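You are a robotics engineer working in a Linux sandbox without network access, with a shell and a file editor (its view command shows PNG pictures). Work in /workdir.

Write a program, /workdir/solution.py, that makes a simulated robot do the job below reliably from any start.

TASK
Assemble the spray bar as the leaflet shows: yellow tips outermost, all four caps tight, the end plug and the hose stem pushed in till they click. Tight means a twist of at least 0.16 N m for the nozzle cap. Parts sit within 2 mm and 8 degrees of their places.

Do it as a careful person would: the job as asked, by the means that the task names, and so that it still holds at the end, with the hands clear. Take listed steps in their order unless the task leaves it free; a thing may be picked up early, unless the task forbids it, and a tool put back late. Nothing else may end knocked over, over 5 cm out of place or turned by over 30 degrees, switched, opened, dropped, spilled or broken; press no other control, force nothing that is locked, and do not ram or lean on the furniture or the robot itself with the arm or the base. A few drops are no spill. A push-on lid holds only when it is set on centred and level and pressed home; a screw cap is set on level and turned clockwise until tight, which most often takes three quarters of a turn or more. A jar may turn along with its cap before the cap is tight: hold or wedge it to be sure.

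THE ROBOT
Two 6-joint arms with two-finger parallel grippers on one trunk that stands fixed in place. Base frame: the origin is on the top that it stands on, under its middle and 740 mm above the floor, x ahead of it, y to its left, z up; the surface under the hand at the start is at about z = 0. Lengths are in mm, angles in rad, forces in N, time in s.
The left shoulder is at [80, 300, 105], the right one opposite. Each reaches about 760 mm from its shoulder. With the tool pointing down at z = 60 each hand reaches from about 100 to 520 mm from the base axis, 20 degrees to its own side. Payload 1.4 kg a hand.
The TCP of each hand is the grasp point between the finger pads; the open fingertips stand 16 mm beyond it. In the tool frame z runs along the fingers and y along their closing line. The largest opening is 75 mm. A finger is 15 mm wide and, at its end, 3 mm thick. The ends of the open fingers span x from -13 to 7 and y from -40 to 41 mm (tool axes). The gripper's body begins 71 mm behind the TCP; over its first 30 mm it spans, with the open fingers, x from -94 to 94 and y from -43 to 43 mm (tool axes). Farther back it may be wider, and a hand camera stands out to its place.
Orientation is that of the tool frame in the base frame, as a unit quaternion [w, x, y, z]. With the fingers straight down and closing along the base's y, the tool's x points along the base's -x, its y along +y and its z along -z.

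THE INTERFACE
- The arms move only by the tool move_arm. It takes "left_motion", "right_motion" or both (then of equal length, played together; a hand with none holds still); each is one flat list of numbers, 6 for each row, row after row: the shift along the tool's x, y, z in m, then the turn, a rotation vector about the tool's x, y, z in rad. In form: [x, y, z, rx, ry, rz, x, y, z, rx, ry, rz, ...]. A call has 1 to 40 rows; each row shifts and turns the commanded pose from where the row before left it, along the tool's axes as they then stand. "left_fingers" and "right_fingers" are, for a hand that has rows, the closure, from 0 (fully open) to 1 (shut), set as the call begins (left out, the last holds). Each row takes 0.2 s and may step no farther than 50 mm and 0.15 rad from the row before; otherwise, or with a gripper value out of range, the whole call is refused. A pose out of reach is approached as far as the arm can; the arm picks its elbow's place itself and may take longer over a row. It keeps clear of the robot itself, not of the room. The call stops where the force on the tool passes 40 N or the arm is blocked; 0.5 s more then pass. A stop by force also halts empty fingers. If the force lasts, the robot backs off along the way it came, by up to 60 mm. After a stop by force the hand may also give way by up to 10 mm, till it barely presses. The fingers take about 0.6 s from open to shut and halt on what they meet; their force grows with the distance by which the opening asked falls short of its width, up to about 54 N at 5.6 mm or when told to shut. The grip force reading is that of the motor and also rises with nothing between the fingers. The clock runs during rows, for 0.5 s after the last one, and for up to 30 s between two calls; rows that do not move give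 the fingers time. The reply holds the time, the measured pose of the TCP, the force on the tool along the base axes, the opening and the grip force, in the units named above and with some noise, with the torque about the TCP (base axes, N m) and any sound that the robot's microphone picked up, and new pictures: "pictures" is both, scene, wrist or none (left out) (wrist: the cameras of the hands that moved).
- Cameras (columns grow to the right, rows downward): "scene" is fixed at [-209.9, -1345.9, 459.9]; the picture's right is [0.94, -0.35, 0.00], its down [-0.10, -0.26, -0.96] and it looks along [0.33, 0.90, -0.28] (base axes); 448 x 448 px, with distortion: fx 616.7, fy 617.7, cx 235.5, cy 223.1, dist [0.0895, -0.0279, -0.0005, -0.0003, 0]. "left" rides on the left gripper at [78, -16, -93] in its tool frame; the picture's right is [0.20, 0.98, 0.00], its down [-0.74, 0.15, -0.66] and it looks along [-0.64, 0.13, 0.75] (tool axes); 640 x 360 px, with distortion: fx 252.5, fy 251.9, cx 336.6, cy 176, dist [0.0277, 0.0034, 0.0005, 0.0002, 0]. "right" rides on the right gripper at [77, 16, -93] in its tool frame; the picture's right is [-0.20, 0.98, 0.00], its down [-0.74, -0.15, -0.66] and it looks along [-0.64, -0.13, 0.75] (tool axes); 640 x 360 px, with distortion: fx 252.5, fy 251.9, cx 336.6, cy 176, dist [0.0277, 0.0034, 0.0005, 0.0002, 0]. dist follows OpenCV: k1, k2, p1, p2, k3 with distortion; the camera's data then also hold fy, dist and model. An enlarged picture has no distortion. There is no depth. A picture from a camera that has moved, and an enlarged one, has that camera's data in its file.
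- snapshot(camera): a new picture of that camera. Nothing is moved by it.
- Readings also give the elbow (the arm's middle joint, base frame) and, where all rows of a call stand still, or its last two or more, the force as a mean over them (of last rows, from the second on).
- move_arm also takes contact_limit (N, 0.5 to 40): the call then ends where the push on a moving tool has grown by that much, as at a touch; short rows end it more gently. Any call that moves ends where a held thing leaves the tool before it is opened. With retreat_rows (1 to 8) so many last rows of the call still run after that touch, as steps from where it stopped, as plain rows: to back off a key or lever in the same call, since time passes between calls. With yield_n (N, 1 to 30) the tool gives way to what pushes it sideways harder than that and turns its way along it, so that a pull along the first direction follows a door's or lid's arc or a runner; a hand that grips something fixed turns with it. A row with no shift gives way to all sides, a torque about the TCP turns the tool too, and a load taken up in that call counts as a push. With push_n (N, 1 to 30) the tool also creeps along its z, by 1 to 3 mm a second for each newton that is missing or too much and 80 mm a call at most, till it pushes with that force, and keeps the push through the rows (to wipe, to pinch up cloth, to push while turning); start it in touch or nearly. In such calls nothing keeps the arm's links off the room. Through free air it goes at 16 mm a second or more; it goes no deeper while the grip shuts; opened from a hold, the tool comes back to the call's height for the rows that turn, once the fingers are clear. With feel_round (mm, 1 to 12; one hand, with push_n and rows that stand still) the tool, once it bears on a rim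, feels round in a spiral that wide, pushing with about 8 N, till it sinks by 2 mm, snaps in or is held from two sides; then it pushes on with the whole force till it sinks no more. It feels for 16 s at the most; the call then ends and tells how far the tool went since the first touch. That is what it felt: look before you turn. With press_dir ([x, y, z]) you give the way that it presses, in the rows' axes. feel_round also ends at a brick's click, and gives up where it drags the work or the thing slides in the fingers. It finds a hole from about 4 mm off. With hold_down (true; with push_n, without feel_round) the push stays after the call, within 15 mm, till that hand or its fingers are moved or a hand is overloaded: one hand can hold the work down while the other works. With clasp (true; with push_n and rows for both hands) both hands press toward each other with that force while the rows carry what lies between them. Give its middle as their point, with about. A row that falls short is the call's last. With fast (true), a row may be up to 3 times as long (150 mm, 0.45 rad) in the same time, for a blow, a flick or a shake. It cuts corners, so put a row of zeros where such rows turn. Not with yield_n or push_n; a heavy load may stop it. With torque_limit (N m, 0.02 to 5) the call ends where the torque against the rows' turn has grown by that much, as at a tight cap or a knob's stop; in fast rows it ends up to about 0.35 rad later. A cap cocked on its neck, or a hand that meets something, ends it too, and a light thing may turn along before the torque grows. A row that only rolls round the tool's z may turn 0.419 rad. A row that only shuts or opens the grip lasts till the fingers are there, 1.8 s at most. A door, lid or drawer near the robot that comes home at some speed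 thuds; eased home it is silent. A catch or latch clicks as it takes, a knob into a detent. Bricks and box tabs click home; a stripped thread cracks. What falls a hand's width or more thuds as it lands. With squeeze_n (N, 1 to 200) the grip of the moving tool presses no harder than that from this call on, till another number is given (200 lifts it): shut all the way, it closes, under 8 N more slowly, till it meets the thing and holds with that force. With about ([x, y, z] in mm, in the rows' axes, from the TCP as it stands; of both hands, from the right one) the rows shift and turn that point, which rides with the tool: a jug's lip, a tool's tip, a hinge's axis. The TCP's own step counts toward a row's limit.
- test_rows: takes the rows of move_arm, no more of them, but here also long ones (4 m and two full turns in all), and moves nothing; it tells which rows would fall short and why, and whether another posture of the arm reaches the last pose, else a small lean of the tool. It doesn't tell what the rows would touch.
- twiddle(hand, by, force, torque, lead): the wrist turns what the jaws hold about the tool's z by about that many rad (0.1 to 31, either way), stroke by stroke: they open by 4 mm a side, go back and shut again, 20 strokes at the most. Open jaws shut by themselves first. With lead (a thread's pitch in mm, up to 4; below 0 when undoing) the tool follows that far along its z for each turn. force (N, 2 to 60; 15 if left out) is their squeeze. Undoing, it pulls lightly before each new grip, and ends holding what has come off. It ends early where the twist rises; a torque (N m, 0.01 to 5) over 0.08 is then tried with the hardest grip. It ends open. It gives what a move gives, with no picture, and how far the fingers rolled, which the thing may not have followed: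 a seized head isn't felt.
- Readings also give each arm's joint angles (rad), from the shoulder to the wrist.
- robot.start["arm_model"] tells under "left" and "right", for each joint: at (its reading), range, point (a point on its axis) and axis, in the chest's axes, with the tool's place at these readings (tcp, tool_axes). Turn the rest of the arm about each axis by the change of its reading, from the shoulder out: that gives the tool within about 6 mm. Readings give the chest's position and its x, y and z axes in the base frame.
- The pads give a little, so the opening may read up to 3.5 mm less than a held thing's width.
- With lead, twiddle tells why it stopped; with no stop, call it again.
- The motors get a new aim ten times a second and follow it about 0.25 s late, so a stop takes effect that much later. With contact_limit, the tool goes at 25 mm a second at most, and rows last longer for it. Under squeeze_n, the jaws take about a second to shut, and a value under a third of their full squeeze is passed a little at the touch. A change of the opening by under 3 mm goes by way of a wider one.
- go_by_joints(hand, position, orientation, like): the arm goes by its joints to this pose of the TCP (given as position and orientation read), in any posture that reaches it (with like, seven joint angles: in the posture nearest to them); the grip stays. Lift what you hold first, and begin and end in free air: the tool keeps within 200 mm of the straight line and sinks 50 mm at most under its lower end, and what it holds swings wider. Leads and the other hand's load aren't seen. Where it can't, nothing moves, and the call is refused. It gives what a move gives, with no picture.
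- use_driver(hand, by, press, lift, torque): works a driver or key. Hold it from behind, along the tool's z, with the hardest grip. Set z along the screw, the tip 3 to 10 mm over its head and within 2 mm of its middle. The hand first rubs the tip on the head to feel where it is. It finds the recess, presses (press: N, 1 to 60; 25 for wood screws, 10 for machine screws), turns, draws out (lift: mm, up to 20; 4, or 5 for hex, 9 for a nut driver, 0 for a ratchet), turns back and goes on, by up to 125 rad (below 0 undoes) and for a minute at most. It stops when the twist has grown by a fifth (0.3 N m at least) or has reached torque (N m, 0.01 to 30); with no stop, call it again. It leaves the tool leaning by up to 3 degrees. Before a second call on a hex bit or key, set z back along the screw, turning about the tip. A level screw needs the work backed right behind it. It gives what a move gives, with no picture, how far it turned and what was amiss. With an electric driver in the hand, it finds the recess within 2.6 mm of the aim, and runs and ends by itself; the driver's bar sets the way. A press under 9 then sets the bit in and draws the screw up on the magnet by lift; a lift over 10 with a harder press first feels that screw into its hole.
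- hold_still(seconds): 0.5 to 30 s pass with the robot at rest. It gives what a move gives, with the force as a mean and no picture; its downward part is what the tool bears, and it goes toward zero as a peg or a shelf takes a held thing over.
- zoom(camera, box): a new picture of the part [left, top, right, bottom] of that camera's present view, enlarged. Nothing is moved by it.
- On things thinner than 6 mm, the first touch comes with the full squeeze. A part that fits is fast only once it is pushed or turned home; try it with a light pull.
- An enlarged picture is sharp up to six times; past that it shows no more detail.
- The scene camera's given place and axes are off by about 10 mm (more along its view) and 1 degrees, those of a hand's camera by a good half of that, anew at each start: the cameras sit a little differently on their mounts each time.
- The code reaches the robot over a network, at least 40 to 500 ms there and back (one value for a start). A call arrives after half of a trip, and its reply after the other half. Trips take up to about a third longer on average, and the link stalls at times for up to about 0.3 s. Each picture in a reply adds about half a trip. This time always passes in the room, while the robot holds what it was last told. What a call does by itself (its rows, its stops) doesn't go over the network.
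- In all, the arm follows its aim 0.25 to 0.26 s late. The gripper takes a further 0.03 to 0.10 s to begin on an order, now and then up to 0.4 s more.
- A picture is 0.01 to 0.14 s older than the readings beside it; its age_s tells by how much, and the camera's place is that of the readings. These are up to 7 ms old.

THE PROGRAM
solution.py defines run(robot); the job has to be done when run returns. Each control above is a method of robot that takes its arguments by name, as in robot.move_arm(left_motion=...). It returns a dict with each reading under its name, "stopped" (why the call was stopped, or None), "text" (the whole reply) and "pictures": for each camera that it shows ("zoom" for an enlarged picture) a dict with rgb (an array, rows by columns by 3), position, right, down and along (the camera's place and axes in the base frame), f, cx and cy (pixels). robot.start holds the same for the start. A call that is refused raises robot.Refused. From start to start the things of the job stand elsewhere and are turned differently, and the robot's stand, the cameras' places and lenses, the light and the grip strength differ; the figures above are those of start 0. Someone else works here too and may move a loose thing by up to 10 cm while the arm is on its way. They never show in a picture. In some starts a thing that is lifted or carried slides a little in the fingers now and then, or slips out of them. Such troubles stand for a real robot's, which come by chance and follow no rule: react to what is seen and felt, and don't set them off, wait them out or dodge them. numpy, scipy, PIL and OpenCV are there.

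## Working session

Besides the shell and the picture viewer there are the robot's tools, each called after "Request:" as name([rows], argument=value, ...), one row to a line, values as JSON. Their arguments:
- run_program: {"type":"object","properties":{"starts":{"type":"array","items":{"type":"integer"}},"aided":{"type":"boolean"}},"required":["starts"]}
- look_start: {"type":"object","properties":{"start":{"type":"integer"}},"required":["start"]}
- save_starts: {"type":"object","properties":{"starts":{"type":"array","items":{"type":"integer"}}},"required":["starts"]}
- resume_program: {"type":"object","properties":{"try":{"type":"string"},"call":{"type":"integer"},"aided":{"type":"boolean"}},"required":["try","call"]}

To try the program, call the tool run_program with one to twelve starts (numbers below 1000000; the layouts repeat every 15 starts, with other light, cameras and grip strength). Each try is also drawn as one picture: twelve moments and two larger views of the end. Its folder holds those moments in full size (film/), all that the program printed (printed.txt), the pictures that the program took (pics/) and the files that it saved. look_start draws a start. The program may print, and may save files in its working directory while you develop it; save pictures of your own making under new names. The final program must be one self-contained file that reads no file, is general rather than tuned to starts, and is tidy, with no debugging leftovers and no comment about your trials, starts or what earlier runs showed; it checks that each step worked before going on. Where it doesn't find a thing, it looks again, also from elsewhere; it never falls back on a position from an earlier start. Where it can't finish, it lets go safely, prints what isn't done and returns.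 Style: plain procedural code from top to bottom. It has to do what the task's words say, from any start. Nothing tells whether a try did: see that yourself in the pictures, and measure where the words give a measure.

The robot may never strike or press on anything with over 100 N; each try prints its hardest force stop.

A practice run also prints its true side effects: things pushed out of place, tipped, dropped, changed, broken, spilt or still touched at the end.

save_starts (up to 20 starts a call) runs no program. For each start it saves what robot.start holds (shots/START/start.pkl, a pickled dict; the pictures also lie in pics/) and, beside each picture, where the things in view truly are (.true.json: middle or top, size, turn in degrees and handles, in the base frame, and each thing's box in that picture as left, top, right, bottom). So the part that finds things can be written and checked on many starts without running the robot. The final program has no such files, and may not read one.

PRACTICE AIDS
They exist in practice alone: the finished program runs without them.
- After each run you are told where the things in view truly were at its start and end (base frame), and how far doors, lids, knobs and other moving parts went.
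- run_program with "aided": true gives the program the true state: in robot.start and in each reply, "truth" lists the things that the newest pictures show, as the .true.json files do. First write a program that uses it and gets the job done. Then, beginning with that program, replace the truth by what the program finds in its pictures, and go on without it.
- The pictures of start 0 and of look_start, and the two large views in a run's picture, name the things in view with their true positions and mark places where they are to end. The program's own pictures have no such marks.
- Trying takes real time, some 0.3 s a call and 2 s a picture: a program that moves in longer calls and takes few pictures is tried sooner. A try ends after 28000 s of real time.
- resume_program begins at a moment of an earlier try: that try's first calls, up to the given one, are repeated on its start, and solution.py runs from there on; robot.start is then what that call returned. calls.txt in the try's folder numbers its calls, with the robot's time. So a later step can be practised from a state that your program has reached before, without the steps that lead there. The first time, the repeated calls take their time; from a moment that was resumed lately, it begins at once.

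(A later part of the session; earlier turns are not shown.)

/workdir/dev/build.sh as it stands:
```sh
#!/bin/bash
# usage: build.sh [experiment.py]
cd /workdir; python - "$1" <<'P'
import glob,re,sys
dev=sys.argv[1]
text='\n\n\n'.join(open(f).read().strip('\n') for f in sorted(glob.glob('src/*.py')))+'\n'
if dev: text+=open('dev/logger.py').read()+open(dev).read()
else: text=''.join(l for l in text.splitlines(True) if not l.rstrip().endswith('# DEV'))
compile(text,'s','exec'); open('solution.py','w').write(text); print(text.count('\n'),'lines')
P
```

```bash
cd /workdir; sed -n 125,150p runs/044_start129/notes.txt | cut -c1-220; echo; sed -n 177,200p runs/044_start129/notes.txt | cut -c1-220; for r in 035_start114 036_start114 041_start129; do echo $r; python dev/setin.py $r; done; grep -n "def set_in" -A32 src/80_fitting.py
```

```text
194   aside [0.5 0.5 0. ] gap 5.6 askew 0.1 facing 0.69
195   set in 3.7 [ 0.2 -0.7 -7.9] [1.7, -2.3, 2.9]
196   set in -0.3 [  0.    0.1 -11.9] [1.2, -2.5, 5.4]
199   seated True [-0.3  0.7  0.6] [('ay tip', [340, -20, 89], 0), ('filter', [340, -21, 69], 0)]
206 PLAN black [ 157.3 -452.     0. ] [0. 0. 1.] (2.4, 'right', 4.45, 0.15, 0, array([ 338.7, -179. ,   73.5])) 0.6
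209  examined (array([ 156.3, -454.2,    1.4]), array([ 0., -0.,  1.]), 0.81) [('le cap', [158, -452, 11], 0)]
220 PLAN black [ 156.3 -454.2    1.4] [ 0. -0.  1.] (2.4, 'right', 3.14, 0.15, 0, array([ 338.7, -179. ,   73.5])) 0.8
223  examined (array([ 155. , -452.6,    1.8]), array([ 0., -0.,  1.]), 0.8) [('le cap', [158, -452, 11], 0)]
225   pick miss [ 0.1 -0.5  0.6]
227   at grip [ 1.2 -1.3  1.1]
228   gripped 29.3 27.0 [ 1.2 -0.   8.8]
232   held [-1.2 -0.   0.8] [0.4 0.4 0.5] 0.96 63
232   goal [ 340.2 -177.4   72.8] 1.0 81 26
232   aside [-0.8 -1.7  0. ] gap 18.7 askew 0.7 facing 0.84
234   held [ 0.2  0.1 -0.3] [-0.5 -0.3  0.1] 0.83 55
234   goal [ 340.6 -177.2   72.6] 0.99 73 1
234   aside [-0.7 -0.3  0. ] gap 6.6 askew 0.4 facing 0.82
235   set in -0.1 [  0.8  -0.1 -32.2] [-0.4, -1.0, 1.4]
236   stroke 96 False [-0.2, 0.09, 0.06] [1.2, 0.5, 2.4] 29.3 None
239   regrip [ 338.9 -177.4   72.1] [-3.1 -0.4  2.6] 1
241   regrip [ 338.9 -177.6   72. ] [-0.4 -0.9  0.6] 1
242   gripped 29.0 57.2 [ 1.   0.  10.3]
243   stroke 181 False [-0.31, 0.32, 0.1] [3.4, 1.6, 1.5] 29.0 None
246   regrip [ 338.9 -176.9   70.5] [ 1.6  1.6 -1.8] 0
248   regrip [ 338.9 -177.3   70.5] [ 0.9 -0.1 -1.3] 0
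249   gripped 29.2 57.0 [ 0.7  0.  12.2]

296   goal [339.7  55.2  77.5] 0.83 65 1
296   aside [0.5 0.2 0. ] gap 5.6 askew 0.2 facing 0.81
297   set in 0.8 [  0.9  -0.5 -30.3] [0.9, -1.7, 1.5]
298   stroke 115 False [0.0, 0.02, 0.05] [1.3, -1.0, 0.3] 29.4 None
301   regrip [341.5  55.5  73.6] [ 3.4  0.  -3.5] 0
303   regrip [341.4  55.4  73.4] [ 1.8 -0.3 -3.1] 0
305   regrip [341.8  56.2  73.4] [0.7 0.5 0.5] 0
306   gripped 28.8 56.7 [-0.6  0.  10.6]
307   stroke 180 False [0.13, 0.29, 0.04] [1.7, -1.9, 2.2] 28.8 None
310   regrip [341.7  56.2  72.4] [ 0.4 -2.3  1.6] -1
312   regrip [341.3  55.4  72.1] [ 0.2 -1.9 -1.4] -1
313   gripped 29.3 57.0 [ 2.  -0.  12.1]
314   stroke 180 False [0.19, 0.52, 0.02] [3.5, -1.6, 1.3] 28.9 None
317   regrip [341.8  56.   71. ] [-0.1 -2.  -1. ] 0
318   gripped 28.8 57.2 [ 1.5  0.  11.4]
319   stroke 179 False [0.12, 0.36, 0.06] [2.3, -2.5, 1.2] 29.0 None
322   regrip [341.8  56.3  69.8] [-0.5 -2.  -0.2] 0
323   gripped 28.9 56.5 [ 1.8 -0.  11. ]
324   stroke 178 False [0.08, 0.36, 0.25] [1.3, -1.3, 0.0] 28.9 None
327   regrip [341.8  56.2  68.3] [-1.2 -0.2 -0.6] 0
328   gripped 28.9 56.9 [ 1.  -0.  11.1]
329    >> ['stopped in row 3 (left hand): the torque grew by the amount asked; the commanded pose is now the measured one']
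329   stroke 4 True [-0.23, -0.08, -0.19] [-2.1, 1.9, 0.2] 28.8 stopped in row 3 (left hand): the torque grew by the amount asked; the commanded pose is now the measured one
333   cap done True 836 [340.8  53.   68.4] [('filter', [340, 57, 69], 0), ('ay tip', [340, 57, 89], 0), ('le cap', [340, 57, 79], 0)]
035_start114
035_start114 yellow ['5.2 [ 0.2  1.7 -3.3] [2.2, 1.1, 4.0]'] 0 PLAN yellow [ 309.7 -224.6    0. ] [0. 0. 1.] (4.5, 'right', 0.26, 0.6, 3, array([340.5,  54.2,  78. ])) 1.4
035_start114 yellow ['4.4 [ 0.4  0.7 -5.7] [0.8, 1.0, 1.7]'] 0 PLAN yellow [ 309.7 -224.6    0. ] [0. 0. 1.] (4.5, 'right', 0.26, 0.6, 3, array([340.5,  54.2,  78. ])) 1.4
035_start114 yellow ['4.4 [-0.6  0.7 -5.9] [0.5, -0.4, 3.5]'] 0 PLAN yellow [ 309.7 -224.6    0. ] [0. 0. 1.] (4.5, 'right', 0.26, 0.6, 3, array([340.5,  54.2,  78. ])) 1.4
[(('green', 1, False), 3), (('green', 2, False), 1), (('yellow', 1, False), 1), (('yellow', 1, True), 3)]
036_start114
[(('black', 1, False), 4), (('green', 1, False), 4), (('red', 1, False), 2), (('yellow', 1, False), 2)]
041_start129
[]
110:def set_in(job, hand, goal, distance):
111-    """Lower the lined-up part into its socket; if it sticks or skids aside, lift it again. Tells whether it is down."""
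112-    start, left = hand_pose(job, hand)[0], distance
113-    near_enough = max(goal['entry'] - 2, 7.)    # from here on, a hand that lags behind may push again
114-    for _ in range(4):
115-        shift_by(job, hand, -(left + 2) * UP, 2.5)
116-        moved = hand_pose(job, hand)[0] - start
117-        before, left, skidded = left, distance + moved[2], norm(moved[:2]) > 8
118-        note('  set in', round(left, 1), moved, job['reply'][hand + '_force'])  # DEV
119-        if skidded or job['reply']['stopped'] or not 1.2 < left < min(near_enough, before - 0.7):
120-            break
121-    if skidded or left > 3:
122-        draw_back(job, hand, start, UP)
123-        return False
124-    return is_holding(job, hand)
125-
126-
127-def push(job, hand, aim, start, way, force):
128-    """Push the held part along the line from the pose start with that force; returns the joints' new aim.
129-
130-    Merely aiming farther on would bend the soft wrist and cock the part, so each joint leads by its own give."""
131-    position = start[0] + way * ((hand_pose(job, hand)[0] - start[0]) @ way)
132-    q = joints_for(job, hand, position, start[1], -0.2)
133-    q = joints_now(job, hand) if q is None else q
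134-    (points, lines, _), (tcp, axes) = joint_lines(hand, q), forward(hand, q)
135-    torque = np.cross(lines, tcp + axes @ job['held'][hand]['in hand'][0] - points) @ way * force / 1000
136-    lead = np.clip(q + torque / STIFFNESS, JOINT_LOW + 0.02, JOINT_HIGH - 0.02)
137-    reply = play(job, {hand: sweep(hand, aim, lead, 4)})
138-    note('  press', force, hand_pose(job, hand)[0] - start[0], np.degrees(turn_vector(hand_pose(job, hand)[1] @ start[1].T)), job['reply'][hand + '_force'])  # DEV
139-    return joints_now(job, hand) if reply['stopped'] else lead
140-
141-
142-def click_in(job, hand, goal, distance):
```

```bash
cd /workdir; awk '$1>=127 && $1<=177' runs/044_start129/notes.txt | cut -c1-220; for s in 144 159 174; do echo == $s; grep -n "0.26, 0.6, 3" -A18 runs/044_start$s/notes.txt | cut -c1-170 | head -24; done
```

```text
127   seated True [ 0.1 -0.4  1. ] [('filter', [340, -177, 69], 0), ('ay tip', [340, -177, 89], 0)]
127 PLAN yellow [ 309.2 -223.3    0. ] [0. 0. 1.] (4.9, 'right', 0.26, 0.6, 3, array([339.9,  55. ,  78. ])) 0.2
130  examined (array([ 310.9, -222.9,    0.7]), array([0., 0., 1.]), 0.99) [('ay tip', [311, -222, 11], 0)]
132   pick miss [ 0.  -0.5  0. ]
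134   at grip [ 0.  -0.9  0.4]
135   gripped 10.5 28.7 [ 2.6  0.  12.3]
139   held [-1.2  0.1  0.4] [ 0.   0.3 -0.5] 1.0 35
139   goal [341.6  57.3  77.1] 0.93 65 26
139   aside [-0.7 -3.6  0. ] gap 22.9 askew 0.4 facing 0.56
141   held [ 0.3  0.  -0.3] [0.  0.6 0.8] 1.0 35
141   goal [341.6  57.3  77. ] 0.9 54 1
141   aside [-0.7  0.2  0. ] gap 3.7 askew 0.7 facing 0.48
142   set in 5.6 [ 1.4  1.2 -4. ] [0.6, 0.0, 3.9]
143   set in 5.0 [ 1.   1.1 -4.6] [-0.1, -1.1, 7.4]
147   held [-0.2 -0.   0.2] [ 0.  -0.3 -0.6] 1.0 35
147   goal [342.   57.2  76.9] 0.96 62 1
147   aside [-0.1  1.2  0. ] gap 5.4 askew 0.5 facing 0.49
149   held [-0.1 -0.   0.1] [-0.  -0.2 -0.4] 1.0 35
149   goal [341.3  57.8  77.1] 0.96 62 1
149   aside [ 0.7 -0.2  0. ] gap 5.8 askew 0.2 facing 0.49
150   set in 0.6 [  0.2   0.6 -11.2] [-0.3, -0.3, 0.7]
153   seated True [-0.  -1.1  0.9] [('filter', [340, 57, 69], 0), ('ay tip', [340, 58, 89], 0)]
155 PLAN red [ 127.  -377.3    0. ] [0. 0. 1.] (7.0, 'right', 4.71, -0.2, 1, array([ 339.1, -101. ,   78. ])) 0.4
160  examined (array([ 127. , -377.2,    3. ]), array([0., 0., 1.]), 1.0) [('ay tip', [129, -377, 11], 0)]
162   pick miss [ 0.8 -0.6  1.1]
164   at grip [ 1.1 -1.  -0.2]
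165   gripped 10.8 29.6 [-1.9  0.  13.7]
169   held [-1.  -0.1  1.9] [-0.5 -1.  -3.7] 1.0 26
169   goal [ 339.6 -100.4   78.2] 0.97 55 26
169   aside [ 0.3 -2.   0. ] gap 19.8 askew 0.9 facing 0.95
171   held [ 0.1 -0.1 -0.1] [-0.6  0.  -1.6] 0.98 26
171   goal [339.3 -99.9  79.1] 0.95 45 1
171   aside [-0.1 -1.3  0. ] gap 4.8 askew 0.7 facing 0.94
173   held [-0.  0. -0.] [ 0.1 -0.1 -0.7] 0.96 25
173   goal [339.5 -99.9  79.8] 0.9 36 1
173   aside [-0.2  0.2  0. ] gap 1.9 askew 0.2 facing 0.93
174   set in 0.1 [ 0.2 -0.2 -7.8] [0.6, -0.6, 0.4]
177   seated True [ 0.7 -0.6 -1.5] [('filter', [340, -99, 69], 0), ('ay tip', [340, -99, 89], 0)]
177 PLAN red [291.  112.3   0. ] [0. 0. 1.] (2.7, 'left', 5.5, 0.3, 2, array([339.5, -23. ,  78. ])) 0.8
== 144
87:139 PLAN yellow [ 309.5 -223.9    0. ] [0. 0. 1.] (4.7, 'right', 0.26, 0.6, 3, array([340.5,  54.4,  78. ])) 0.3
88-142  examined (array([ 311. , -223.3,    0.2]), array([0., 0., 1.]), 1.0) [('ay tip', [311, -222, 11], 0)]
89-144   pick miss [-0.6 -0.3  0.3]
90-146   at grip [-0.4 -0.1 -0.4]
91-147   gripped 10.9 28.8 [ 3.2  0.  12.9]
92-151   held [-0.8  0.7  0.1] [-0.   0.2  1.8] 1.0 39
93-151   goal [341.   55.5  77.6] 0.95 68 26
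94-151   aside [ 0.9 -1.9  0. ] gap 24.4 askew 0.4 facing 0.64
95-153   held [-0.  -0.  -0.1] [-0.1 -0.  -0.2] 1.0 39
96-153   goal [341.2  55.8  77.7] 0.93 60 1
97-153   aside [-0.1 -0.1  0. ] gap 5.5 askew 0.2 facing 0.55
98-154   set in -0.3 [  0.3   0.5 -11.8] [-0.7, -0.1, 2.0]
99-157   seated True [0.  0.1 0.8] [('filter', [340, 57, 69], 0), ('ay tip', [340, 58, 89], 0)]
100-158 PLAN red [ 127.6 -377.5    0. ] [0. 0. 1.] (6.7, 'right', 4.45, -0.2, 1, array([ 339.5, -101.6,   78. ])) 0.3
101-161  examined (array([ 127.4, -376.8,    2.6]), array([0., 0., 1.]), 1.0) [('ay tip', [129, -377, 11], 0)]
102-163   pick miss [0.6 0.4 0.8]
103-165   at grip [ 0.2  1.2 -1.4]
104-166   gripped 10.7 27.7 [-0.4  0.  14.1]
105-171   held [ 0.2  0.8 -0.4] [0.3 0.1 0.2] 1.0 30
== 159
81:131 PLAN yellow [ 309.9 -223.7    0. ] [0. 0. 1.] (4.7, 'right', 0.26, 0.6, 3, array([340.6,  54.7,  78. ])) 0.3
82-134  examined (array([ 311.1, -223.8,    0.4]), array([ 0., -0.,  1.]), 0.99) [('ay tip', [311, -222, 11], 0)]
83-136   pick miss [-0.4 -0.1 -0.6]
84-138   at grip [0.2 0.  0.8]
85-139   gripped 10.7 27.5 [ 1.4  0.  12.4]
86-143   held [-1.4 -0.1  0.8] [0.3 0.  2. ] 1.0 32
87-143   goal [342.   55.7  77.3] 0.85 60 26
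88-143   aside [ 0.5 -1.3  0. ] gap 24.7 askew 0.6 facing 0.55
89-145   held [-0.3 -0.   0.3] [0.  0.  1.8] 1.0 32
90-145   goal [342.2  55.4  77.3] 0.84 51 1
91-145   aside [0.2 0.3 0. ] gap 3.0 askew 0.3 facing 0.44
92-146   set in -0.5 [-0.2  0.3 -9.5] [0.4, 0.8, 1.1]
93-149   seated True [-0.2  0.   0.5] [('filter', [340, 57, 69], 0), ('ay tip', [340, 58, 89], 0)]
94-150 PLAN red [ 127.3 -377.2    0. ] [0. 0. 1.] (6.7, 'right', 4.45, -0.2, 1, array([ 339.9, -101.3,   78. ])) 0.3
95-153 REFUSED [ 126.9 -378.8   68.7] [-1.3 -0.3  2.5  1.1  1.5  0.6]
96-154 PLAN red [ 127.3 -377.2    0. ] [0. 0. 1.] (7.2, 'right', 4.71, -0.2, 1, array([ 339.9, -101.3,   78. ])) 0.3
97-155 REFUSED [ 127.3 -378.8   68.7] [-1.2 -0.3  2.5  1.1  1.5  0.4]
98-156 PLAN red [ 127.3 -377.2    0. ] [0. 0. 1.] (11.6, 'right', 0.26, -0.2, 1, array([ 339.9, -101.3,   78. ])) 0.7
99-159  examined (array([ 127.1, -377.6,    4. ]), array([0., 0., 1.]), 1.0) [('ay tip', [129, -377, 11], 0)]
== 174
83:135 PLAN yellow [ 310.  -223.5    0. ] [0. 0. 1.] (4.8, 'right', 0.26, 0.6, 3, array([340.7,  54.5,  78. ])) 0.3
84-138  examined (array([ 311.5, -222.9,    0.8]), array([0., 0., 1.]), 0.99) [('ay tip', [311, -222, 11], 0)]
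85-140   pick miss [ 0.5 -0.5  1. ]
86-142   at grip [ 1.7 -0.5 -0.8]
87-143   gripped 10.7 26.0 [ 2.2 -0.  14.1]
88-147   held [-1.8  0.5  1.6] [ 0.6  0.3 -2.4] 1.0 36
89-147   goal [342.3  57.5  77.8] 0.96 66 26
90-147   aside [-0.2 -1.2  0. ] gap 24.1 askew 0.6 facing 0.57
91-149   held [ 0.2  0.  -0.2] [ 0.   0.1 -0.3] 1.0 37
92-149   goal [342.2  57.4  78.3] 0.96 61 1
93-149   aside [ 0.1 -0.1  0. ] gap 5.0 askew 0.2 facing 0.48
94-150   set in 0.0 [ -0.2   0.8 -11. ] [1.4, 1.0, 2.8]
95-153   seated True [-0.5 -0.3  0.5] [('filter', [340, 57, 69], 0), ('ay tip', [340, 58, 89], 0)]
96-154 PLAN red [ 127.  -377.6    0. ] [0. 0. 1.] (6.7, 'right', 4.45, -0.2, 1, array([ 340. , -101.5,   78. ])) 0.4
97-159  examined (array([ 127.6, -377.3,    3.3]), array([0., 0., 1.]), 1.0) [('ay tip', [129, -377, 11], 0)]
98-161   pick miss [ 0.9  0.4 -0.5]
99-163   at grip [ 0.3  0.5 -2. ]
100-165   at grip [ 0.4  0.4 -1.9]
101-166   gripped 10.4 27.1 [-0.7 -0.  15.5]
```

```bash
cd /workdir; sed -n 1,108p src/80_fitting.py; grep -n "def insert" -A32 src/80_fitting.py
```

```text
# ---------------------------------------------------------------- fitting a part to the bar

PORT_DEPTH = 12.1           # how deep a plug or stem sits once it has clicked
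CAP_TWIST = 0.4             # N m; well above the 0.16 that counts as tight
LEAST_TURN = 3.3 * np.pi    # a cap takes two turns; one that resists much earlier is not down
WIDE = 58.                  # an opening that clears the wings of a cap
LIGHT_PUSH = 2.5            # N; a latch gives at the least pull, so this push stays on till the fingers are open
STIFFNESS = np.array([80., 80., 80., 10., 10., 10.])    # of the joints, N m per rad
TOO_NEAR = {'blue': 2., 'orange': 0.6}    # from the front only part of a port's ring shows, and it looks nearer


def goal_for(job, kind, place):
    """The seat of a part; mouth is how far out of it the socket or port ends, match how well it has been seen."""
    origin, axes = job['bar']
    mouth, entry = {'filter': (22., 22.), 'tip': (-2., 6.), 'cap': (2.5, 25.5)}.get(kind, (PORT_DEPTH, PORT_DEPTH))
    if place in PORT_PLACES:
        out = axes @ [0, np.sign(PORT_PLACES[place][1]), 0]
        position, attitude = origin + axes @ PORT_PLACES[place] - mouth * out, pointing(out)
    else:
        out, position, attitude = UP, origin + axes @ SOCKET_PLACES[place] - mouth * UP, np.eye(3)
    return dict(kind=kind, place=place, position=position, mapped=position, axes=attitude, out=out, mouth=mouth,
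                entry=entry, match=0.)


def seat_layers(goal, facing):
    """The outlines that mark a seat, in its own frame; facing is the cosine of the angle that it is seen from.

    From the side, a port's ring is partly behind its own pipe and a socket's thread looks slimmer."""
    mouth = goal['mouth']
    if goal['place'] in PORT_PLACES:
        pipe = [([(PORT_PIPE if facing < -0.04 else PORT_NOSE) + mouth * UP], 'brass', 1, 0)]
        return [([PORT + mouth * UP], goal['place'], 0, mouth + 1)] + (pipe if facing < 0.6 else [])
    crest, shaded = (11.78, -1.) if facing > 0.35 else (11.6, 0.5)
    thread = round_piece((10.9, 0), (11.42, -0.5), (crest, -1.8), (crest, -9.5))
    layers = [([thread + mouth * UP, SOCKET_NECK + mouth * UP], 'brass', mouth - 15, mouth + 1)]
    if goal['kind'] != 'filter':
        layers.append(([FILTER_RING + (mouth - 22) * UP], 'green', mouth + shaded, mouth + 9))
    if goal['kind'] == 'cap':
        colour = 'yellow' if goal['place'] in (0, 3) else 'red'
        layers.append(([piece + (mouth + 2) * UP for piece in SHAPE['tip'][1:]], colour, mouth + 7, mouth + 24))
    return layers


def fit_seat(view, goal, position, reach, hiding):
    layers = seat_layers(goal, unit(view['place'] - position - goal['mouth'] * goal['out']) @ goal['out'])
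    return fit_shape(view, layers, position, goal['axes'], 2., 0.001, reach, hiding)


def update_seat(view, goal, hiding):
    """Measure where the seat is; until it has been seen well, it is also sought round about."""
    fits = [fit_seat(view, goal, goal['position'], 4., hiding)]
    if goal['match'] < 0.8:
        for offset in itertools.product((-8, -4, 0, 4, 8), repeat=2):
            fits.append(fit_seat(view, goal, goal['position'] + view['axes'][:, :2] @ offset, 3., hiding))
    fit = max(fits, key=lambda fit: fit['match'] * fit['seen'] * (norm(fit['position'] - goal['mapped']) < 14))
    show(view, 'goal', [(seat_layers(goal, unit(view['place'] - fit['position'] - goal['mouth'] * goal['out']) @ goal['out']), fit)], hiding)  # DEV
    note('  goal', fit['position'], round(fit['match'], 2), round(fit['seen']), len(fits))  # DEV
    if fit['match'] > 0.6 and fit['seen'] > 12 and norm(fit['position'] - goal['mapped']) < 14:
        goal.update(position=fit['position'], match=max(fit['match'], goal['match']))


def look_at_both(job, hand, goal):
    """Measure the held part and its seat in one picture; returns the camera's place and the part's pose, or None."""
    part = job['held'][hand]
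    target = placed([shape[0] for shape, *_ in seat_layers(goal, 1.)], goal['position'], goal['axes'])
    view = view_past(job, hand, np.vstack(placed(SHAPE[part['kind']], *held_pose(job, hand)) + target), 6.,
                     goal['position'] + goal['entry'] * goal['out'], part)
    if not measure_held(job, view, part):
        return None
    pose = held_pose(job, hand, view['q'])
    update_seat(view, goal, placed(SHAPE[part['kind']], *pose) + own_fingers(job, view))
    return view['place'], pose


def line_up(job, hand, goal, aim):
    """Bring the held part onto the goal's axis, or aim mm off it toward the camera, just before it enters.

    Returns how far it then is from its seat, or None if that fails."""
    out, wait = goal['out'], goal['entry'] + 5
    for tries_left in range(5, -1, -1):
        seen = is_holding(job, hand) and look_at_both(job, hand, goal)
        if not seen or (not goal['match'] and tries_left < 5):
            return None
        camera, pose = seen
        toward = unit(camera - goal['position'])
        offset = aim - TOO_NEAR.get(goal['place'], 0.) * (toward @ out > 0.45)
        target = goal['position'] + offset * unit(toward - (toward @ out) * out)
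        distance = (pose[0] - target) @ out
        aside, askew = pose[0] - target - distance * out, np.cross(pose[1][:, 2], out)
        note('  aside', aside, 'gap', round(distance - goal['entry'], 1), 'askew', round(np.degrees(norm(askew)), 1), 'facing', round(toward @ out, 2))  # DEV
        slack = 1. if tries_left > 2 else 1.8
        if goal['match'] and norm(aside) < 0.8 * slack and norm(askew) < 0.03 * slack and distance < wait + 4 * slack:
            return distance
        position, axes = hand_pose(job, hand)
        ahead = target + (wait if goal['match'] else wait + 6) * out
        approach(job, hand, ahead + turn(askew) @ (position - pose[0]), turn(askew) @ axes, -out)
    return None


def draw_back(job, hand, start, out):
    """Draw the held part out until the hand is level with where it started."""
    for _ in range(3):
        short = (start - hand_pose(job, hand)[0]) @ out
        if short > 1 and is_holding(job, hand):
            shift_by(job, hand, (short + 4) * out, 3.)

164:def insert(job, hand, goal):
165-    """Bring the held part into its seat, with new tries a little to either side; tell whether it is in."""
166-    for aim in (0., 1.3, -1.3):
167-        distance = line_up(job, hand, goal, aim)
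168-        if distance is None:
169-            return False
170-        if (click_in if goal['place'] in PORT_PLACES else set_in)(job, hand, goal, distance):
171-            return True
172-    return False
173-
174-
175-def seen_at_seat(job, hand, part, goal):
176-    """Measure where the part stays once it is let go, if need be from elsewhere; tell whether it was seen."""
177-    found = refit(job, hand, part, 0.5 + 2.5 * np.abs(goal['out']))
178-    if not found:
179-        note_miss(job, hand, middle_of(part))
180-        start, elsewhere = hand_pose(job, hand), viewpoint(job, part)
181-        if elsewhere and travel(job, elsewhere[0], *elsewhere[1], -UP, 50.):
182-            found = refit(job, elsewhere[0], part)
183-            travel(job, hand, *start, -UP, HOLD[part['kind']][1] + 12)
184-    note('  seated', found, part['position'] - goal['position'], truth_near(job, middle_of(part)))  # DEV
185-    return found
186-
187-
188-def take_back(job, hand, part, goal):
189-    """Grip the part that was just let go and draw it out of its seat again; tell whether it is in the hand."""
190-    position, axes = holding_at(part['in hand'], part['position'], part['axes'])
191-    approach(job, hand, position + RISE * UP, axes, -UP)
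192-    shift_by(job, hand, position - hand_pose(job, hand)[0], 3.)
193-    if close_on(job, hand, part, 30):
194-        shift_by(job, hand, (goal['entry'] + 10) * goal['out'], 3.)
195-    return is_holding(job, hand)
196-
```

```bash
cd /workdir; dev/build.sh; cmp solution.py /tmp/final_v3.py && echo same; rm -rf /tmp/src_v3; cp -r src /tmp/src_v3; grep -n "DEV\|note(\|show(\|truth\|open(\|pickle" solution.py; python -m pyflakes solution.py 2>&1 | head; head -30 solution.py; df -h /workdir | tail -1
```

```text
2203 lines
same
python3.13: No module named pyflakes
"""Assemble the spray bar: four filters, the yellow tips outside and the red ones inside, four caps, plug and stem.

Both hands first look round the table, which calibrates the arms and finds the bar and the parts. Each part is then
examined from close by, gripped, lined up with its seat by the hand's camera and set in. Filters and tips are
measured in their seats, caps are turned till they resist, and plug and stem are pushed till they are heard to click.
"""
import itertools

import cv2
import numpy as np
from scipy import ndimage
from scipy.spatial.transform import Rotation

# ---------------------------------------------------------------- geometry
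# Lengths are in mm, angles in rad. A pose is a pair (position, 3 x 3 matrix of axes).

SIDE = {'left': 1, 'right': -1}
OTHER = {'left': 'right', 'right': 'left'}
UP = np.array([0., 0., 1.])
DOWN = np.diag([-1., 1., -1.])
HALF = np.pi / 2
JOINT_LOW = np.array([-2.583, -1.536, 0.035, -1.536, 0.035, -2.059])
JOINT_HIGH = np.array([2.583, 2.059, 3.054, 1.536, 3.107, 2.059])
UPPER_ARM, FOREARM, WRIST, HAND = 264.07, np.array([-60., 0., 245.]), 74., np.array([44., 0., 166.3])
STRAIGHT = np.arctan2(-FOREARM[0], FOREARM[2])    # the elbow's angle at full stretch


def turn(vector):
    return cv2.Rodrigues(np.array(vector, float))[0]

/dev/vda        252G  4.6G   77G   6% /
```

Request:
run_program(starts=[180,181,182,183,184,185,186,187])

```text
start 180: the program ran to its end; ended at 1024 s after 501 calls; force stops 0; side effects: none; picture: runs/045_start180/film.png
truly, at the start (base frame, mm): tip filter middle [416.0, 106.0, 15.0], turned 86.0 degrees; spray tip middle [258.0, -244.0, 8.0], turned 47.0 degrees; tip filter middle [301.0, -49.0, 15.0], turned -117.0 degrees; spray tip middle [276.0, -568.0, 11.0], turned 135.0 degrees; tip filter middle [432.0, -108.0, 15.0], turned -137.0 degrees; spray tip middle [368.0, -427.0, 11.0], turned 80.0 degrees; tip filter middle [275.0, 15.0, 15.0], turned 47.0 degrees; spray tip middle [259.0, -181.0, 11.0], turned 159.0 degrees; nozzle cap middle [301.0, 205.0, 11.0], turned 19.0 degrees; nozzle cap middle [119.0, -164.0, 11.0], turned 180.0 degrees; nozzle cap middle [163.0, -314.0, 11.0], turned 174.0 degrees; nozzle cap middle [180.0, -172.0, 11.0], turned 14.0 degrees; end plug middle [263.0, 126.0, 10.0], turned -76.0 degrees; hose stem middle [364.0, -552.0, 10.0], turned 170.0 degrees; spray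 bar leaflet middle [603.0, -139.0, 133.0], turned -86.0 degrees
truly, at the end (base frame, mm): spray tip middle [339.0, -327.0, 89.0], turned 168.0 degrees; tip filter middle [340.0, -249.0, 69.0], turned -177.0 degrees; spray tip middle [340.0, -249.0, 89.0], turned -91.0 degrees; tip filter middle [340.0, -327.0, 69.0], turned -95.0 degrees; spray tip middle [340.0, -171.0, 89.0], turned -97.0 degrees; tip filter middle [340.0, -171.0, 69.0], turned 61.0 degrees; spray tip middle [340.0, -93.0, 89.0], turned -21.0 degrees; nozzle cap middle [340.0, -93.0, 79.0], turned -45.0 degrees; nozzle cap middle [340.0, -171.0, 79.0], turned -105.0 degrees; nozzle cap middle [340.0, -327.0, 79.0], turned -112.0 degrees; nozzle cap middle [340.0, -249.0, 79.0], turned 12.0 degrees; end plug middle [340.0, -40.0, 40.0], turned 180.0 degrees; hose stem middle [340.0, -389.0, 40.0], turned 1.0 degrees; blue ring nut middle [320.0, -890.0, 9.0], turned -90.0 degrees; clear strainer dome middle [230.0, -910.0, 29.0], turned -90.0 degrees; clogged screen middle [410.0, -890.0, 25.0], turned -90.0 degrees
The spray bar is assembled.

start 181: the program ran to its end; ended at 1076 s after 513 calls; force stops 0; side effects: none; picture: runs/045_start181/film.png
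truly, at the start (base frame, mm): tip filter middle [73.0, 42.0, 15.0], turned 158.0 degrees; spray tip middle [197.0, -638.0, 11.0], turned 121.0 degrees; tip filter middle [148.0, -98.0, 15.0], turned 42.0 degrees; spray tip middle [119.0, -432.0, 11.0], turned 53.0 degrees; tip filter middle [167.0, -220.0, 15.0], turned 161.0 degrees; spray tip middle [435.0, -458.0, 11.0], turned -99.0 degrees; tip filter middle [137.0, 26.0, 15.0], turned 61.0 degrees; spray tip middle [148.0, -379.0, 11.0], turned 140.0 degrees; nozzle cap middle [264.0, -109.0, 11.0], turned 123.0 degrees; nozzle cap middle [420.0, -145.0, 11.0], turned -117.0 degrees; nozzle cap middle [433.0, -379.0, 11.0], turned -11.0 degrees; nozzle cap middle [396.0, -509.0, 11.0], turned 155.0 degrees; end plug middle [334.0, -21.0, 10.0], turned -111.0 degrees; hose stem middle [309.0, -577.0, 10.0], turned 139.0 degrees; spray bar leaflet middle [582.0, -248.0, 133.0], turned -88.0 degrees
truly, at the end (base frame, mm): spray tip middle [340.0, -377.0, 89.0], turned -178.0 degrees; spray tip middle [340.0, -221.0, 89.0], turned 157.0 degrees; spray tip middle [340.0, -299.0, 89.0], turned 156.0 degrees; spray tip middle [340.0, -143.0, 89.0], turned 156.0 degrees; nozzle cap middle [340.0, -143.0, 79.0], turned 180.0 degrees; nozzle cap middle [340.0, -221.0, 79.0], turned -60.0 degrees; nozzle cap middle [340.0, -299.0, 79.0], turned -16.0 degrees; nozzle cap middle [340.0, -377.0, 79.0], turned -149.0 degrees; end plug middle [340.0, -90.0, 40.0], turned 0.0 degrees; hose stem middle [340.0, -439.0, 40.0], turned 0.0 degrees; spray bar leaflet middle [582.0, -248.0, 133.0], turned -88.0 degrees
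The spray bar is assembled.

start 182: the program ran to its end; ended at 1078 s after 496 calls; force stops 0; side effects: none; picture: runs/045_start182/film.png
truly, at the start (base frame, mm): tip filter middle [286.0, 68.0, 15.0], turned 149.0 degrees; spray tip middle [338.0, -462.0, 11.0], turned 30.0 degrees; tip filter middle [167.0, -126.0, 15.0], turned 161.0 degrees; spray tip middle [151.0, -210.0, 11.0], turned -129.0 degrees; tip filter middle [368.0, 144.0, 15.0], turned -34.0 degrees; tip filter middle [270.0, -250.0, 15.0], turned -134.0 degrees; spray tip middle [280.0, -86.0, 11.0], turned -69.0 degrees; nozzle cap middle [275.0, -142.0, 11.0], turned 82.0 degrees; nozzle cap middle [101.0, -502.0, 11.0], turned -12.0 degrees; nozzle cap middle [269.0, -342.0, 11.0], turned 139.0 degrees; end plug middle [403.0, 8.0, 10.0], turned -105.0 degrees; hose stem middle [332.0, -389.0, 10.0], turned 118.0 degrees; spray bar leaflet middle [566.0, -284.0, 133.0], turned -86.0 degrees
truly, at the end (base frame, mm): tip filter middle [340.0, -121.0, 69.0], turned 164.0 degrees; spray tip middle [340.0, -277.0, 89.0], turned -165.0 degrees; tip filter middle [340.0, -199.0, 69.0], turned 26.0 degrees; spray tip middle [340.0, -120.0, 89.0], turned -53.0 degrees; tip filter middle [340.0, -43.0, 69.0], turned -47.0 degrees; spray tip middle [340.0, -199.0, 89.0], turned -132.0 degrees; spray tip middle [340.0, -43.0, 89.0], turned -129.0 degrees; nozzle cap middle [340.0, -121.0, 79.0], turned -136.0 degrees; nozzle cap middle [340.0, -43.0, 79.0], turned 89.0 degrees; nozzle cap middle [340.0, -277.0, 79.0], turned 61.0 degrees; nozzle cap middle [340.0, -199.0, 79.0], turned -134.0 degrees; end plug middle [340.0, 10.0, 40.0], turned 180.0 degrees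; hose stem middle [340.0, -339.0, 40.0], turned 0.0 degrees; blue ring nut middle [320.0, -840.0, 9.0], turned -90.0 degrees; clear strainer dome middle [230.0, -860.0, 29.0], turned -90.0 degrees; clogged screen middle [410.0, -840.0, 25.0], turned -90.0 degrees
The spray bar is assembled.

start 183: the program ran to its end; ended at 1161 s after 503 calls; force stops 0; side effects: none; picture: runs/045_start183/film.png
truly, at the start (base frame, mm): tip filter middle [307.0, 187.0, 15.0], turned -111.0 degrees; spray tip middle [155.0, 0.0, 11.0], turned 143.0 degrees; tip filter middle [366.0, 112.0, 15.0], turned -59.0 degrees; spray tip middle [277.0, -343.0, 11.0], turned 54.0 degrees; tip filter middle [434.0, -47.0, 15.0], turned -170.0 degrees; spray tip middle [417.0, -137.0, 11.0], turned -57.0 degrees; tip filter middle [7.0, 184.0, 15.0], turned 146.0 degrees; nozzle cap middle [399.0, 166.0, 11.0], turned 71.0 degrees; nozzle cap middle [149.0, 138.0, 11.0], turned 148.0 degrees; nozzle cap middle [423.0, -244.0, 11.0], turned -74.0 degrees; nozzle cap middle [282.0, -52.0, 11.0], turned -47.0 degrees; end plug middle [305.0, 105.0, 10.0], turned -119.0 degrees; hose stem middle [323.0, -269.0, 10.0], turned 178.0 degrees; spray bar leaflet middle [589.0, -100.0, 133.0], turned -90.0 degrees
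truly, at the end (base frame, mm): tip filter middle [340.0, 57.0, 69.0], turned -82.0 degrees; spray tip middle [340.0, 57.0, 89.0], turned -82.0 degrees; tip filter middle [340.0, -99.0, 69.0], turned -49.0 degrees; spray tip middle [339.0, -99.0, 89.0], turned -28.0 degrees; tip filter middle [340.0, -177.0, 69.0], turned 146.0 degrees; spray tip middle [340.0, -21.0, 89.0], turned 106.0 degrees; tip filter middle [340.0, -21.0, 69.0], turned 157.0 degrees; spray tip middle [340.0, -177.0, 89.0], turned -116.0 degrees; nozzle cap middle [340.0, 57.0, 79.0], turned 135.0 degrees; nozzle cap middle [340.0, -21.0, 79.0], turned 61.0 degrees; nozzle cap middle [340.0, -177.0, 79.0], turned 11.0 degrees; nozzle cap middle [340.0, -99.0, 79.0], turned 129.0 degrees; end plug middle [340.0, 110.0, 40.0], turned 3.0 degrees; hose stem middle [340.0, -239.0, 40.0], turned 0.0 degrees; clear strainer dome middle [230.0, -760.0, 29.0], turned -90.0 degrees; blue ring nut middle [320.0, -740.0, 9.0], turned -90.0 degrees
The spray bar is assembled.

start 184: the program ran to its end; ended at 961 s after 522 calls; force stops 0; side effects: none; picture: runs/045_start184/film.png
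truly, at the start (base frame, mm): tip filter middle [31.0, 142.0, 15.0], turned 98.0 degrees; spray tip middle [305.0, -327.0, 11.0], turned -24.0 degrees; tip filter middle [182.0, 211.0, 15.0], turned -135.0 degrees; spray tip middle [377.0, -441.0, 11.0], turned -117.0 degrees; tip filter middle [457.0, -209.0, 15.0], turned 18.0 degrees; spray tip middle [449.0, -25.0, 11.0], turned -124.0 degrees; tip filter middle [81.0, -152.0, 15.0], turned 41.0 degrees; spray tip middle [404.0, -28.0, 11.0], turned -78.0 degrees; nozzle cap middle [253.0, 241.0, 11.0], turned 157.0 degrees; nozzle cap middle [103.0, -65.0, 11.0], turned -102.0 degrees; nozzle cap middle [383.0, -297.0, 11.0], turned -55.0 degrees; end plug middle [382.0, 258.0, 10.0], turned -97.0 degrees; hose stem middle [434.0, -331.0, 10.0], turned 142.0 degrees; spray bar leaflet middle [595.0, -92.0, 133.0], turned -87.0 degrees
truly, at the end (base frame, mm): tip filter middle [340.0, -21.0, 69.0], turned -143.0 degrees; spray tip middle [340.0, -177.0, 89.0], turned 51.0 degrees; tip filter middle [340.0, 57.0, 69.0], turned 167.0 degrees; spray tip middle [340.0, -99.0, 89.0], turned 63.0 degrees; tip filter middle [340.0, -177.0, 69.0], turned -59.0 degrees; spray tip middle [340.0, -21.0, 89.0], turned 162.0 degrees; spray tip middle [340.0, 57.0, 89.0], turned -122.0 degrees; nozzle cap middle [340.0, 57.0, 79.0], turned 150.0 degrees; nozzle cap middle [340.0, -21.0, 79.0], turned -118.0 degrees; nozzle cap middle [340.0, -177.0, 79.0], turned 82.0 degrees; nozzle cap middle [340.0, -99.0, 79.0], turned -106.0 degrees; end plug middle [340.0, 110.0, 40.0], turned 180.0 degrees; hose stem middle [340.0, -239.0, 40.0], turned 174.0 degrees; clear strainer dome middle [230.0, -760.0, 29.0], turned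 -90.0 degrees; blue ring nut middle [320.0, -740.0, 9.0], turned -90.0 degrees; clogged screen middle [410.0, -740.0, 25.0], turned -90.0 degrees
The spray bar is assembled.

start 185: the program ran to its end; ended at 983 s after 461 calls; force stops 0; side effects: none; picture: runs/045_start185/film.png
truly, at the start (base frame, mm): tip filter middle [283.0, -178.0, 15.0], turned 16.0 degrees; spray tip middle [466.0, -374.0, 11.0], turned 168.0 degrees; tip filter middle [301.0, 173.0, 15.0], turned -90.0 degrees; spray tip middle [188.0, -450.0, 11.0], turned 45.0 degrees; tip filter middle [142.0, 15.0, 15.0], turned -43.0 degrees; spray tip middle [75.0, -456.0, 11.0], turned 68.0 degrees; tip filter middle [160.0, -29.0, 15.0], turned 101.0 degrees; spray tip middle [421.0, -500.0, 11.0], turned -72.0 degrees; nozzle cap middle [234.0, 248.0, 11.0], turned -126.0 degrees; nozzle cap middle [452.0, -49.0, 11.0], turned 178.0 degrees; nozzle cap middle [379.0, -430.0, 11.0], turned -93.0 degrees; nozzle cap middle [440.0, -126.0, 11.0], turned 109.0 degrees; end plug middle [464.0, 121.0, 10.0], turned -116.0 degrees; hose stem middle [290.0, -477.0, 10.0], turned 118.0 degrees; spray bar leaflet middle [606.0, -246.0, 133.0], turned -88.0 degrees
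truly, at the end (base frame, mm): tip filter middle [340.0, -277.0, 69.0], turned -117.0 degrees; spray tip middle [340.0, -43.0, 89.0], turned -147.0 degrees; tip filter middle [340.0, -43.0, 69.0], turned -105.0 degrees; spray tip middle [340.0, -121.0, 89.0], turned 165.0 degrees; tip filter middle [340.0, -121.0, 69.0], turned -133.0 degrees; spray tip middle [339.0, -199.0, 89.0], turned -97.0 degrees; tip filter middle [340.0, -199.0, 69.0], turned -51.0 degrees; spray tip middle [340.0, -277.0, 89.0], turned -72.0 degrees; nozzle cap middle [340.0, -43.0, 79.0], turned 151.0 degrees; nozzle cap middle [340.0, -121.0, 79.0], turned -119.0 degrees; nozzle cap middle [340.0, -277.0, 79.0], turned 31.0 degrees; nozzle cap middle [340.0, -199.0, 79.0], turned -165.0 degrees; end plug middle [340.0, 10.0, 40.0], turned 180.0 degrees; hose stem middle [340.0, -339.0, 40.0], turned 179.0 degrees; clear strainer dome middle [230.0, -860.0, 29.0], turned -90.0 degrees; clogged screen middle [410.0, -840.0, 25.0], turned -90.0 degrees
The spray bar is assembled.

start 186: the program ran to its end; ended at 1270 s after 733 calls; force stops 0; side effects: none; picture: runs/045_start186/film.png
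truly, at the start (base frame, mm): tip filter middle [419.0, -106.0, 15.0], turned 148.0 degrees; spray tip middle [204.0, -364.0, 11.0], turned 69.0 degrees; tip filter middle [150.0, 107.0, 15.0], turned 124.0 degrees; spray tip middle [406.0, 121.0, 11.0], turned -1.0 degrees; tip filter middle [460.0, 37.0, 15.0], turned -18.0 degrees; spray tip middle [277.0, -23.0, 11.0], turned -126.0 degrees; tip filter middle [111.0, 33.0, 15.0], turned 120.0 degrees; spray tip middle [128.0, -116.0, 11.0], turned -129.0 degrees; nozzle cap middle [418.0, 232.0, 11.0], turned -88.0 degrees; nozzle cap middle [37.0, 161.0, 11.0], turned -170.0 degrees; nozzle cap middle [271.0, -237.0, 11.0], turned -6.0 degrees; nozzle cap middle [126.0, -47.0, 11.0], turned -26.0 degrees; end plug middle [480.0, 319.0, 10.0], turned -128.0 degrees; hose stem middle [449.0, -228.0, 10.0], turned 169.0 degrees; spray bar leaflet middle [595.0, 68.0, 133.0], turned -91.0 degrees; clogged screen middle [410.0, -640.0, 25.0], turned -90.0 degrees
truly, at the end (base frame, mm): tip filter middle [340.0, -77.0, 69.0], turned 179.0 degrees; spray tip middle [340.0, -77.0, 89.0], turned -109.0 degrees; tip filter middle [340.0, 157.0, 69.0], turned -100.0 degrees; spray tip middle [340.0, 79.0, 89.0], turned 14.0 degrees; tip filter middle [340.0, 1.0, 69.0], turned -2.0 degrees; spray tip middle [340.0, 0.0, 89.0], turned -35.0 degrees; tip filter middle [340.0, 79.0, 69.0], turned 149.0 degrees; spray tip middle [340.0, 157.0, 89.0], turned -113.0 degrees; nozzle cap middle [340.0, 157.0, 79.0], turned 110.0 degrees; nozzle cap middle [340.0, 79.0, 79.0], turned 72.0 degrees; nozzle cap middle [340.0, -77.0, 79.0], turned 90.0 degrees; nozzle cap middle [340.0, 1.0, 79.0], turned -96.0 degrees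; end plug middle [340.0, 210.0, 40.0], turned 179.0 degrees; hose stem middle [340.0, -139.0, 40.0], turned 0.0 degrees; clear strainer dome middle [230.0, -660.0, 29.0], turned -90.0 degrees; blue ring nut middle [320.0, -640.0, 9.0], turned -90.0 degrees
The spray bar is assembled.

start 187: the program ran to its end; ended at 967 s after 501 calls; force stops 0; side effects: none; picture: runs/045_start187/film.png
truly, at the start (base frame, mm): tip filter middle [463.0, -80.0, 15.0], turned -7.0 degrees; spray tip middle [430.0, -232.0, 11.0], turned 43.0 degrees; tip filter middle [274.0, -59.0, 15.0], turned -130.0 degrees; spray tip middle [248.0, 107.0, 11.0], turned 116.0 degrees; tip filter middle [127.0, -110.0, 15.0], turned -11.0 degrees; spray tip middle [293.0, -123.0, 11.0], turned -55.0 degrees; tip filter middle [122.0, 49.0, 15.0], turned -163.0 degrees; spray tip middle [61.0, -151.0, 11.0], turned 108.0 degrees; nozzle cap middle [462.0, 285.0, 11.0], turned -74.0 degrees; nozzle cap middle [163.0, -37.0, 11.0], turned 130.0 degrees; nozzle cap middle [281.0, -378.0, 11.0], turned -95.0 degrees; end plug middle [242.0, 258.0, 10.0], turned -88.0 degrees; hose stem middle [510.0, -279.0, 10.0], turned 162.0 degrees; spray bar leaflet middle [610.0, -17.0, 133.0], turned -92.0 degrees
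truly, at the end (base frame, mm): tip filter middle [340.0, -21.0, 69.0], turned -38.0 degrees; spray tip middle [340.0, -177.0, 89.0], turned -152.0 degrees; tip filter middle [340.0, -177.0, 69.0], turned 155.0 degrees; spray tip middle [339.0, -21.0, 89.0], turned -151.0 degrees; tip filter middle [340.0, -99.0, 69.0], turned -12.0 degrees; spray tip middle [340.0, -99.0, 89.0], turned 65.0 degrees; tip filter middle [340.0, 57.0, 69.0], turned -134.0 degrees; spray tip middle [340.0, 58.0, 89.0], turned 61.0 degrees; nozzle cap middle [340.0, 57.0, 79.0], turned -92.0 degrees; nozzle cap middle [340.0, -21.0, 79.0], turned -6.0 degrees; nozzle cap middle [340.0, -99.0, 79.0], turned 14.0 degrees; nozzle cap middle [340.0, -177.0, 79.0], turned 63.0 degrees; end plug middle [340.0, 110.0, 40.0], turned 1.0 degrees; hose stem middle [340.0, -239.0, 40.0], turned 3.0 degrees; clear strainer dome middle [230.0, -760.0, 29.0], turned -90.0 degrees; blue ring nut middle [320.0, -740.0, 9.0], turned -90.0 degrees
The spray bar is assembled.
```

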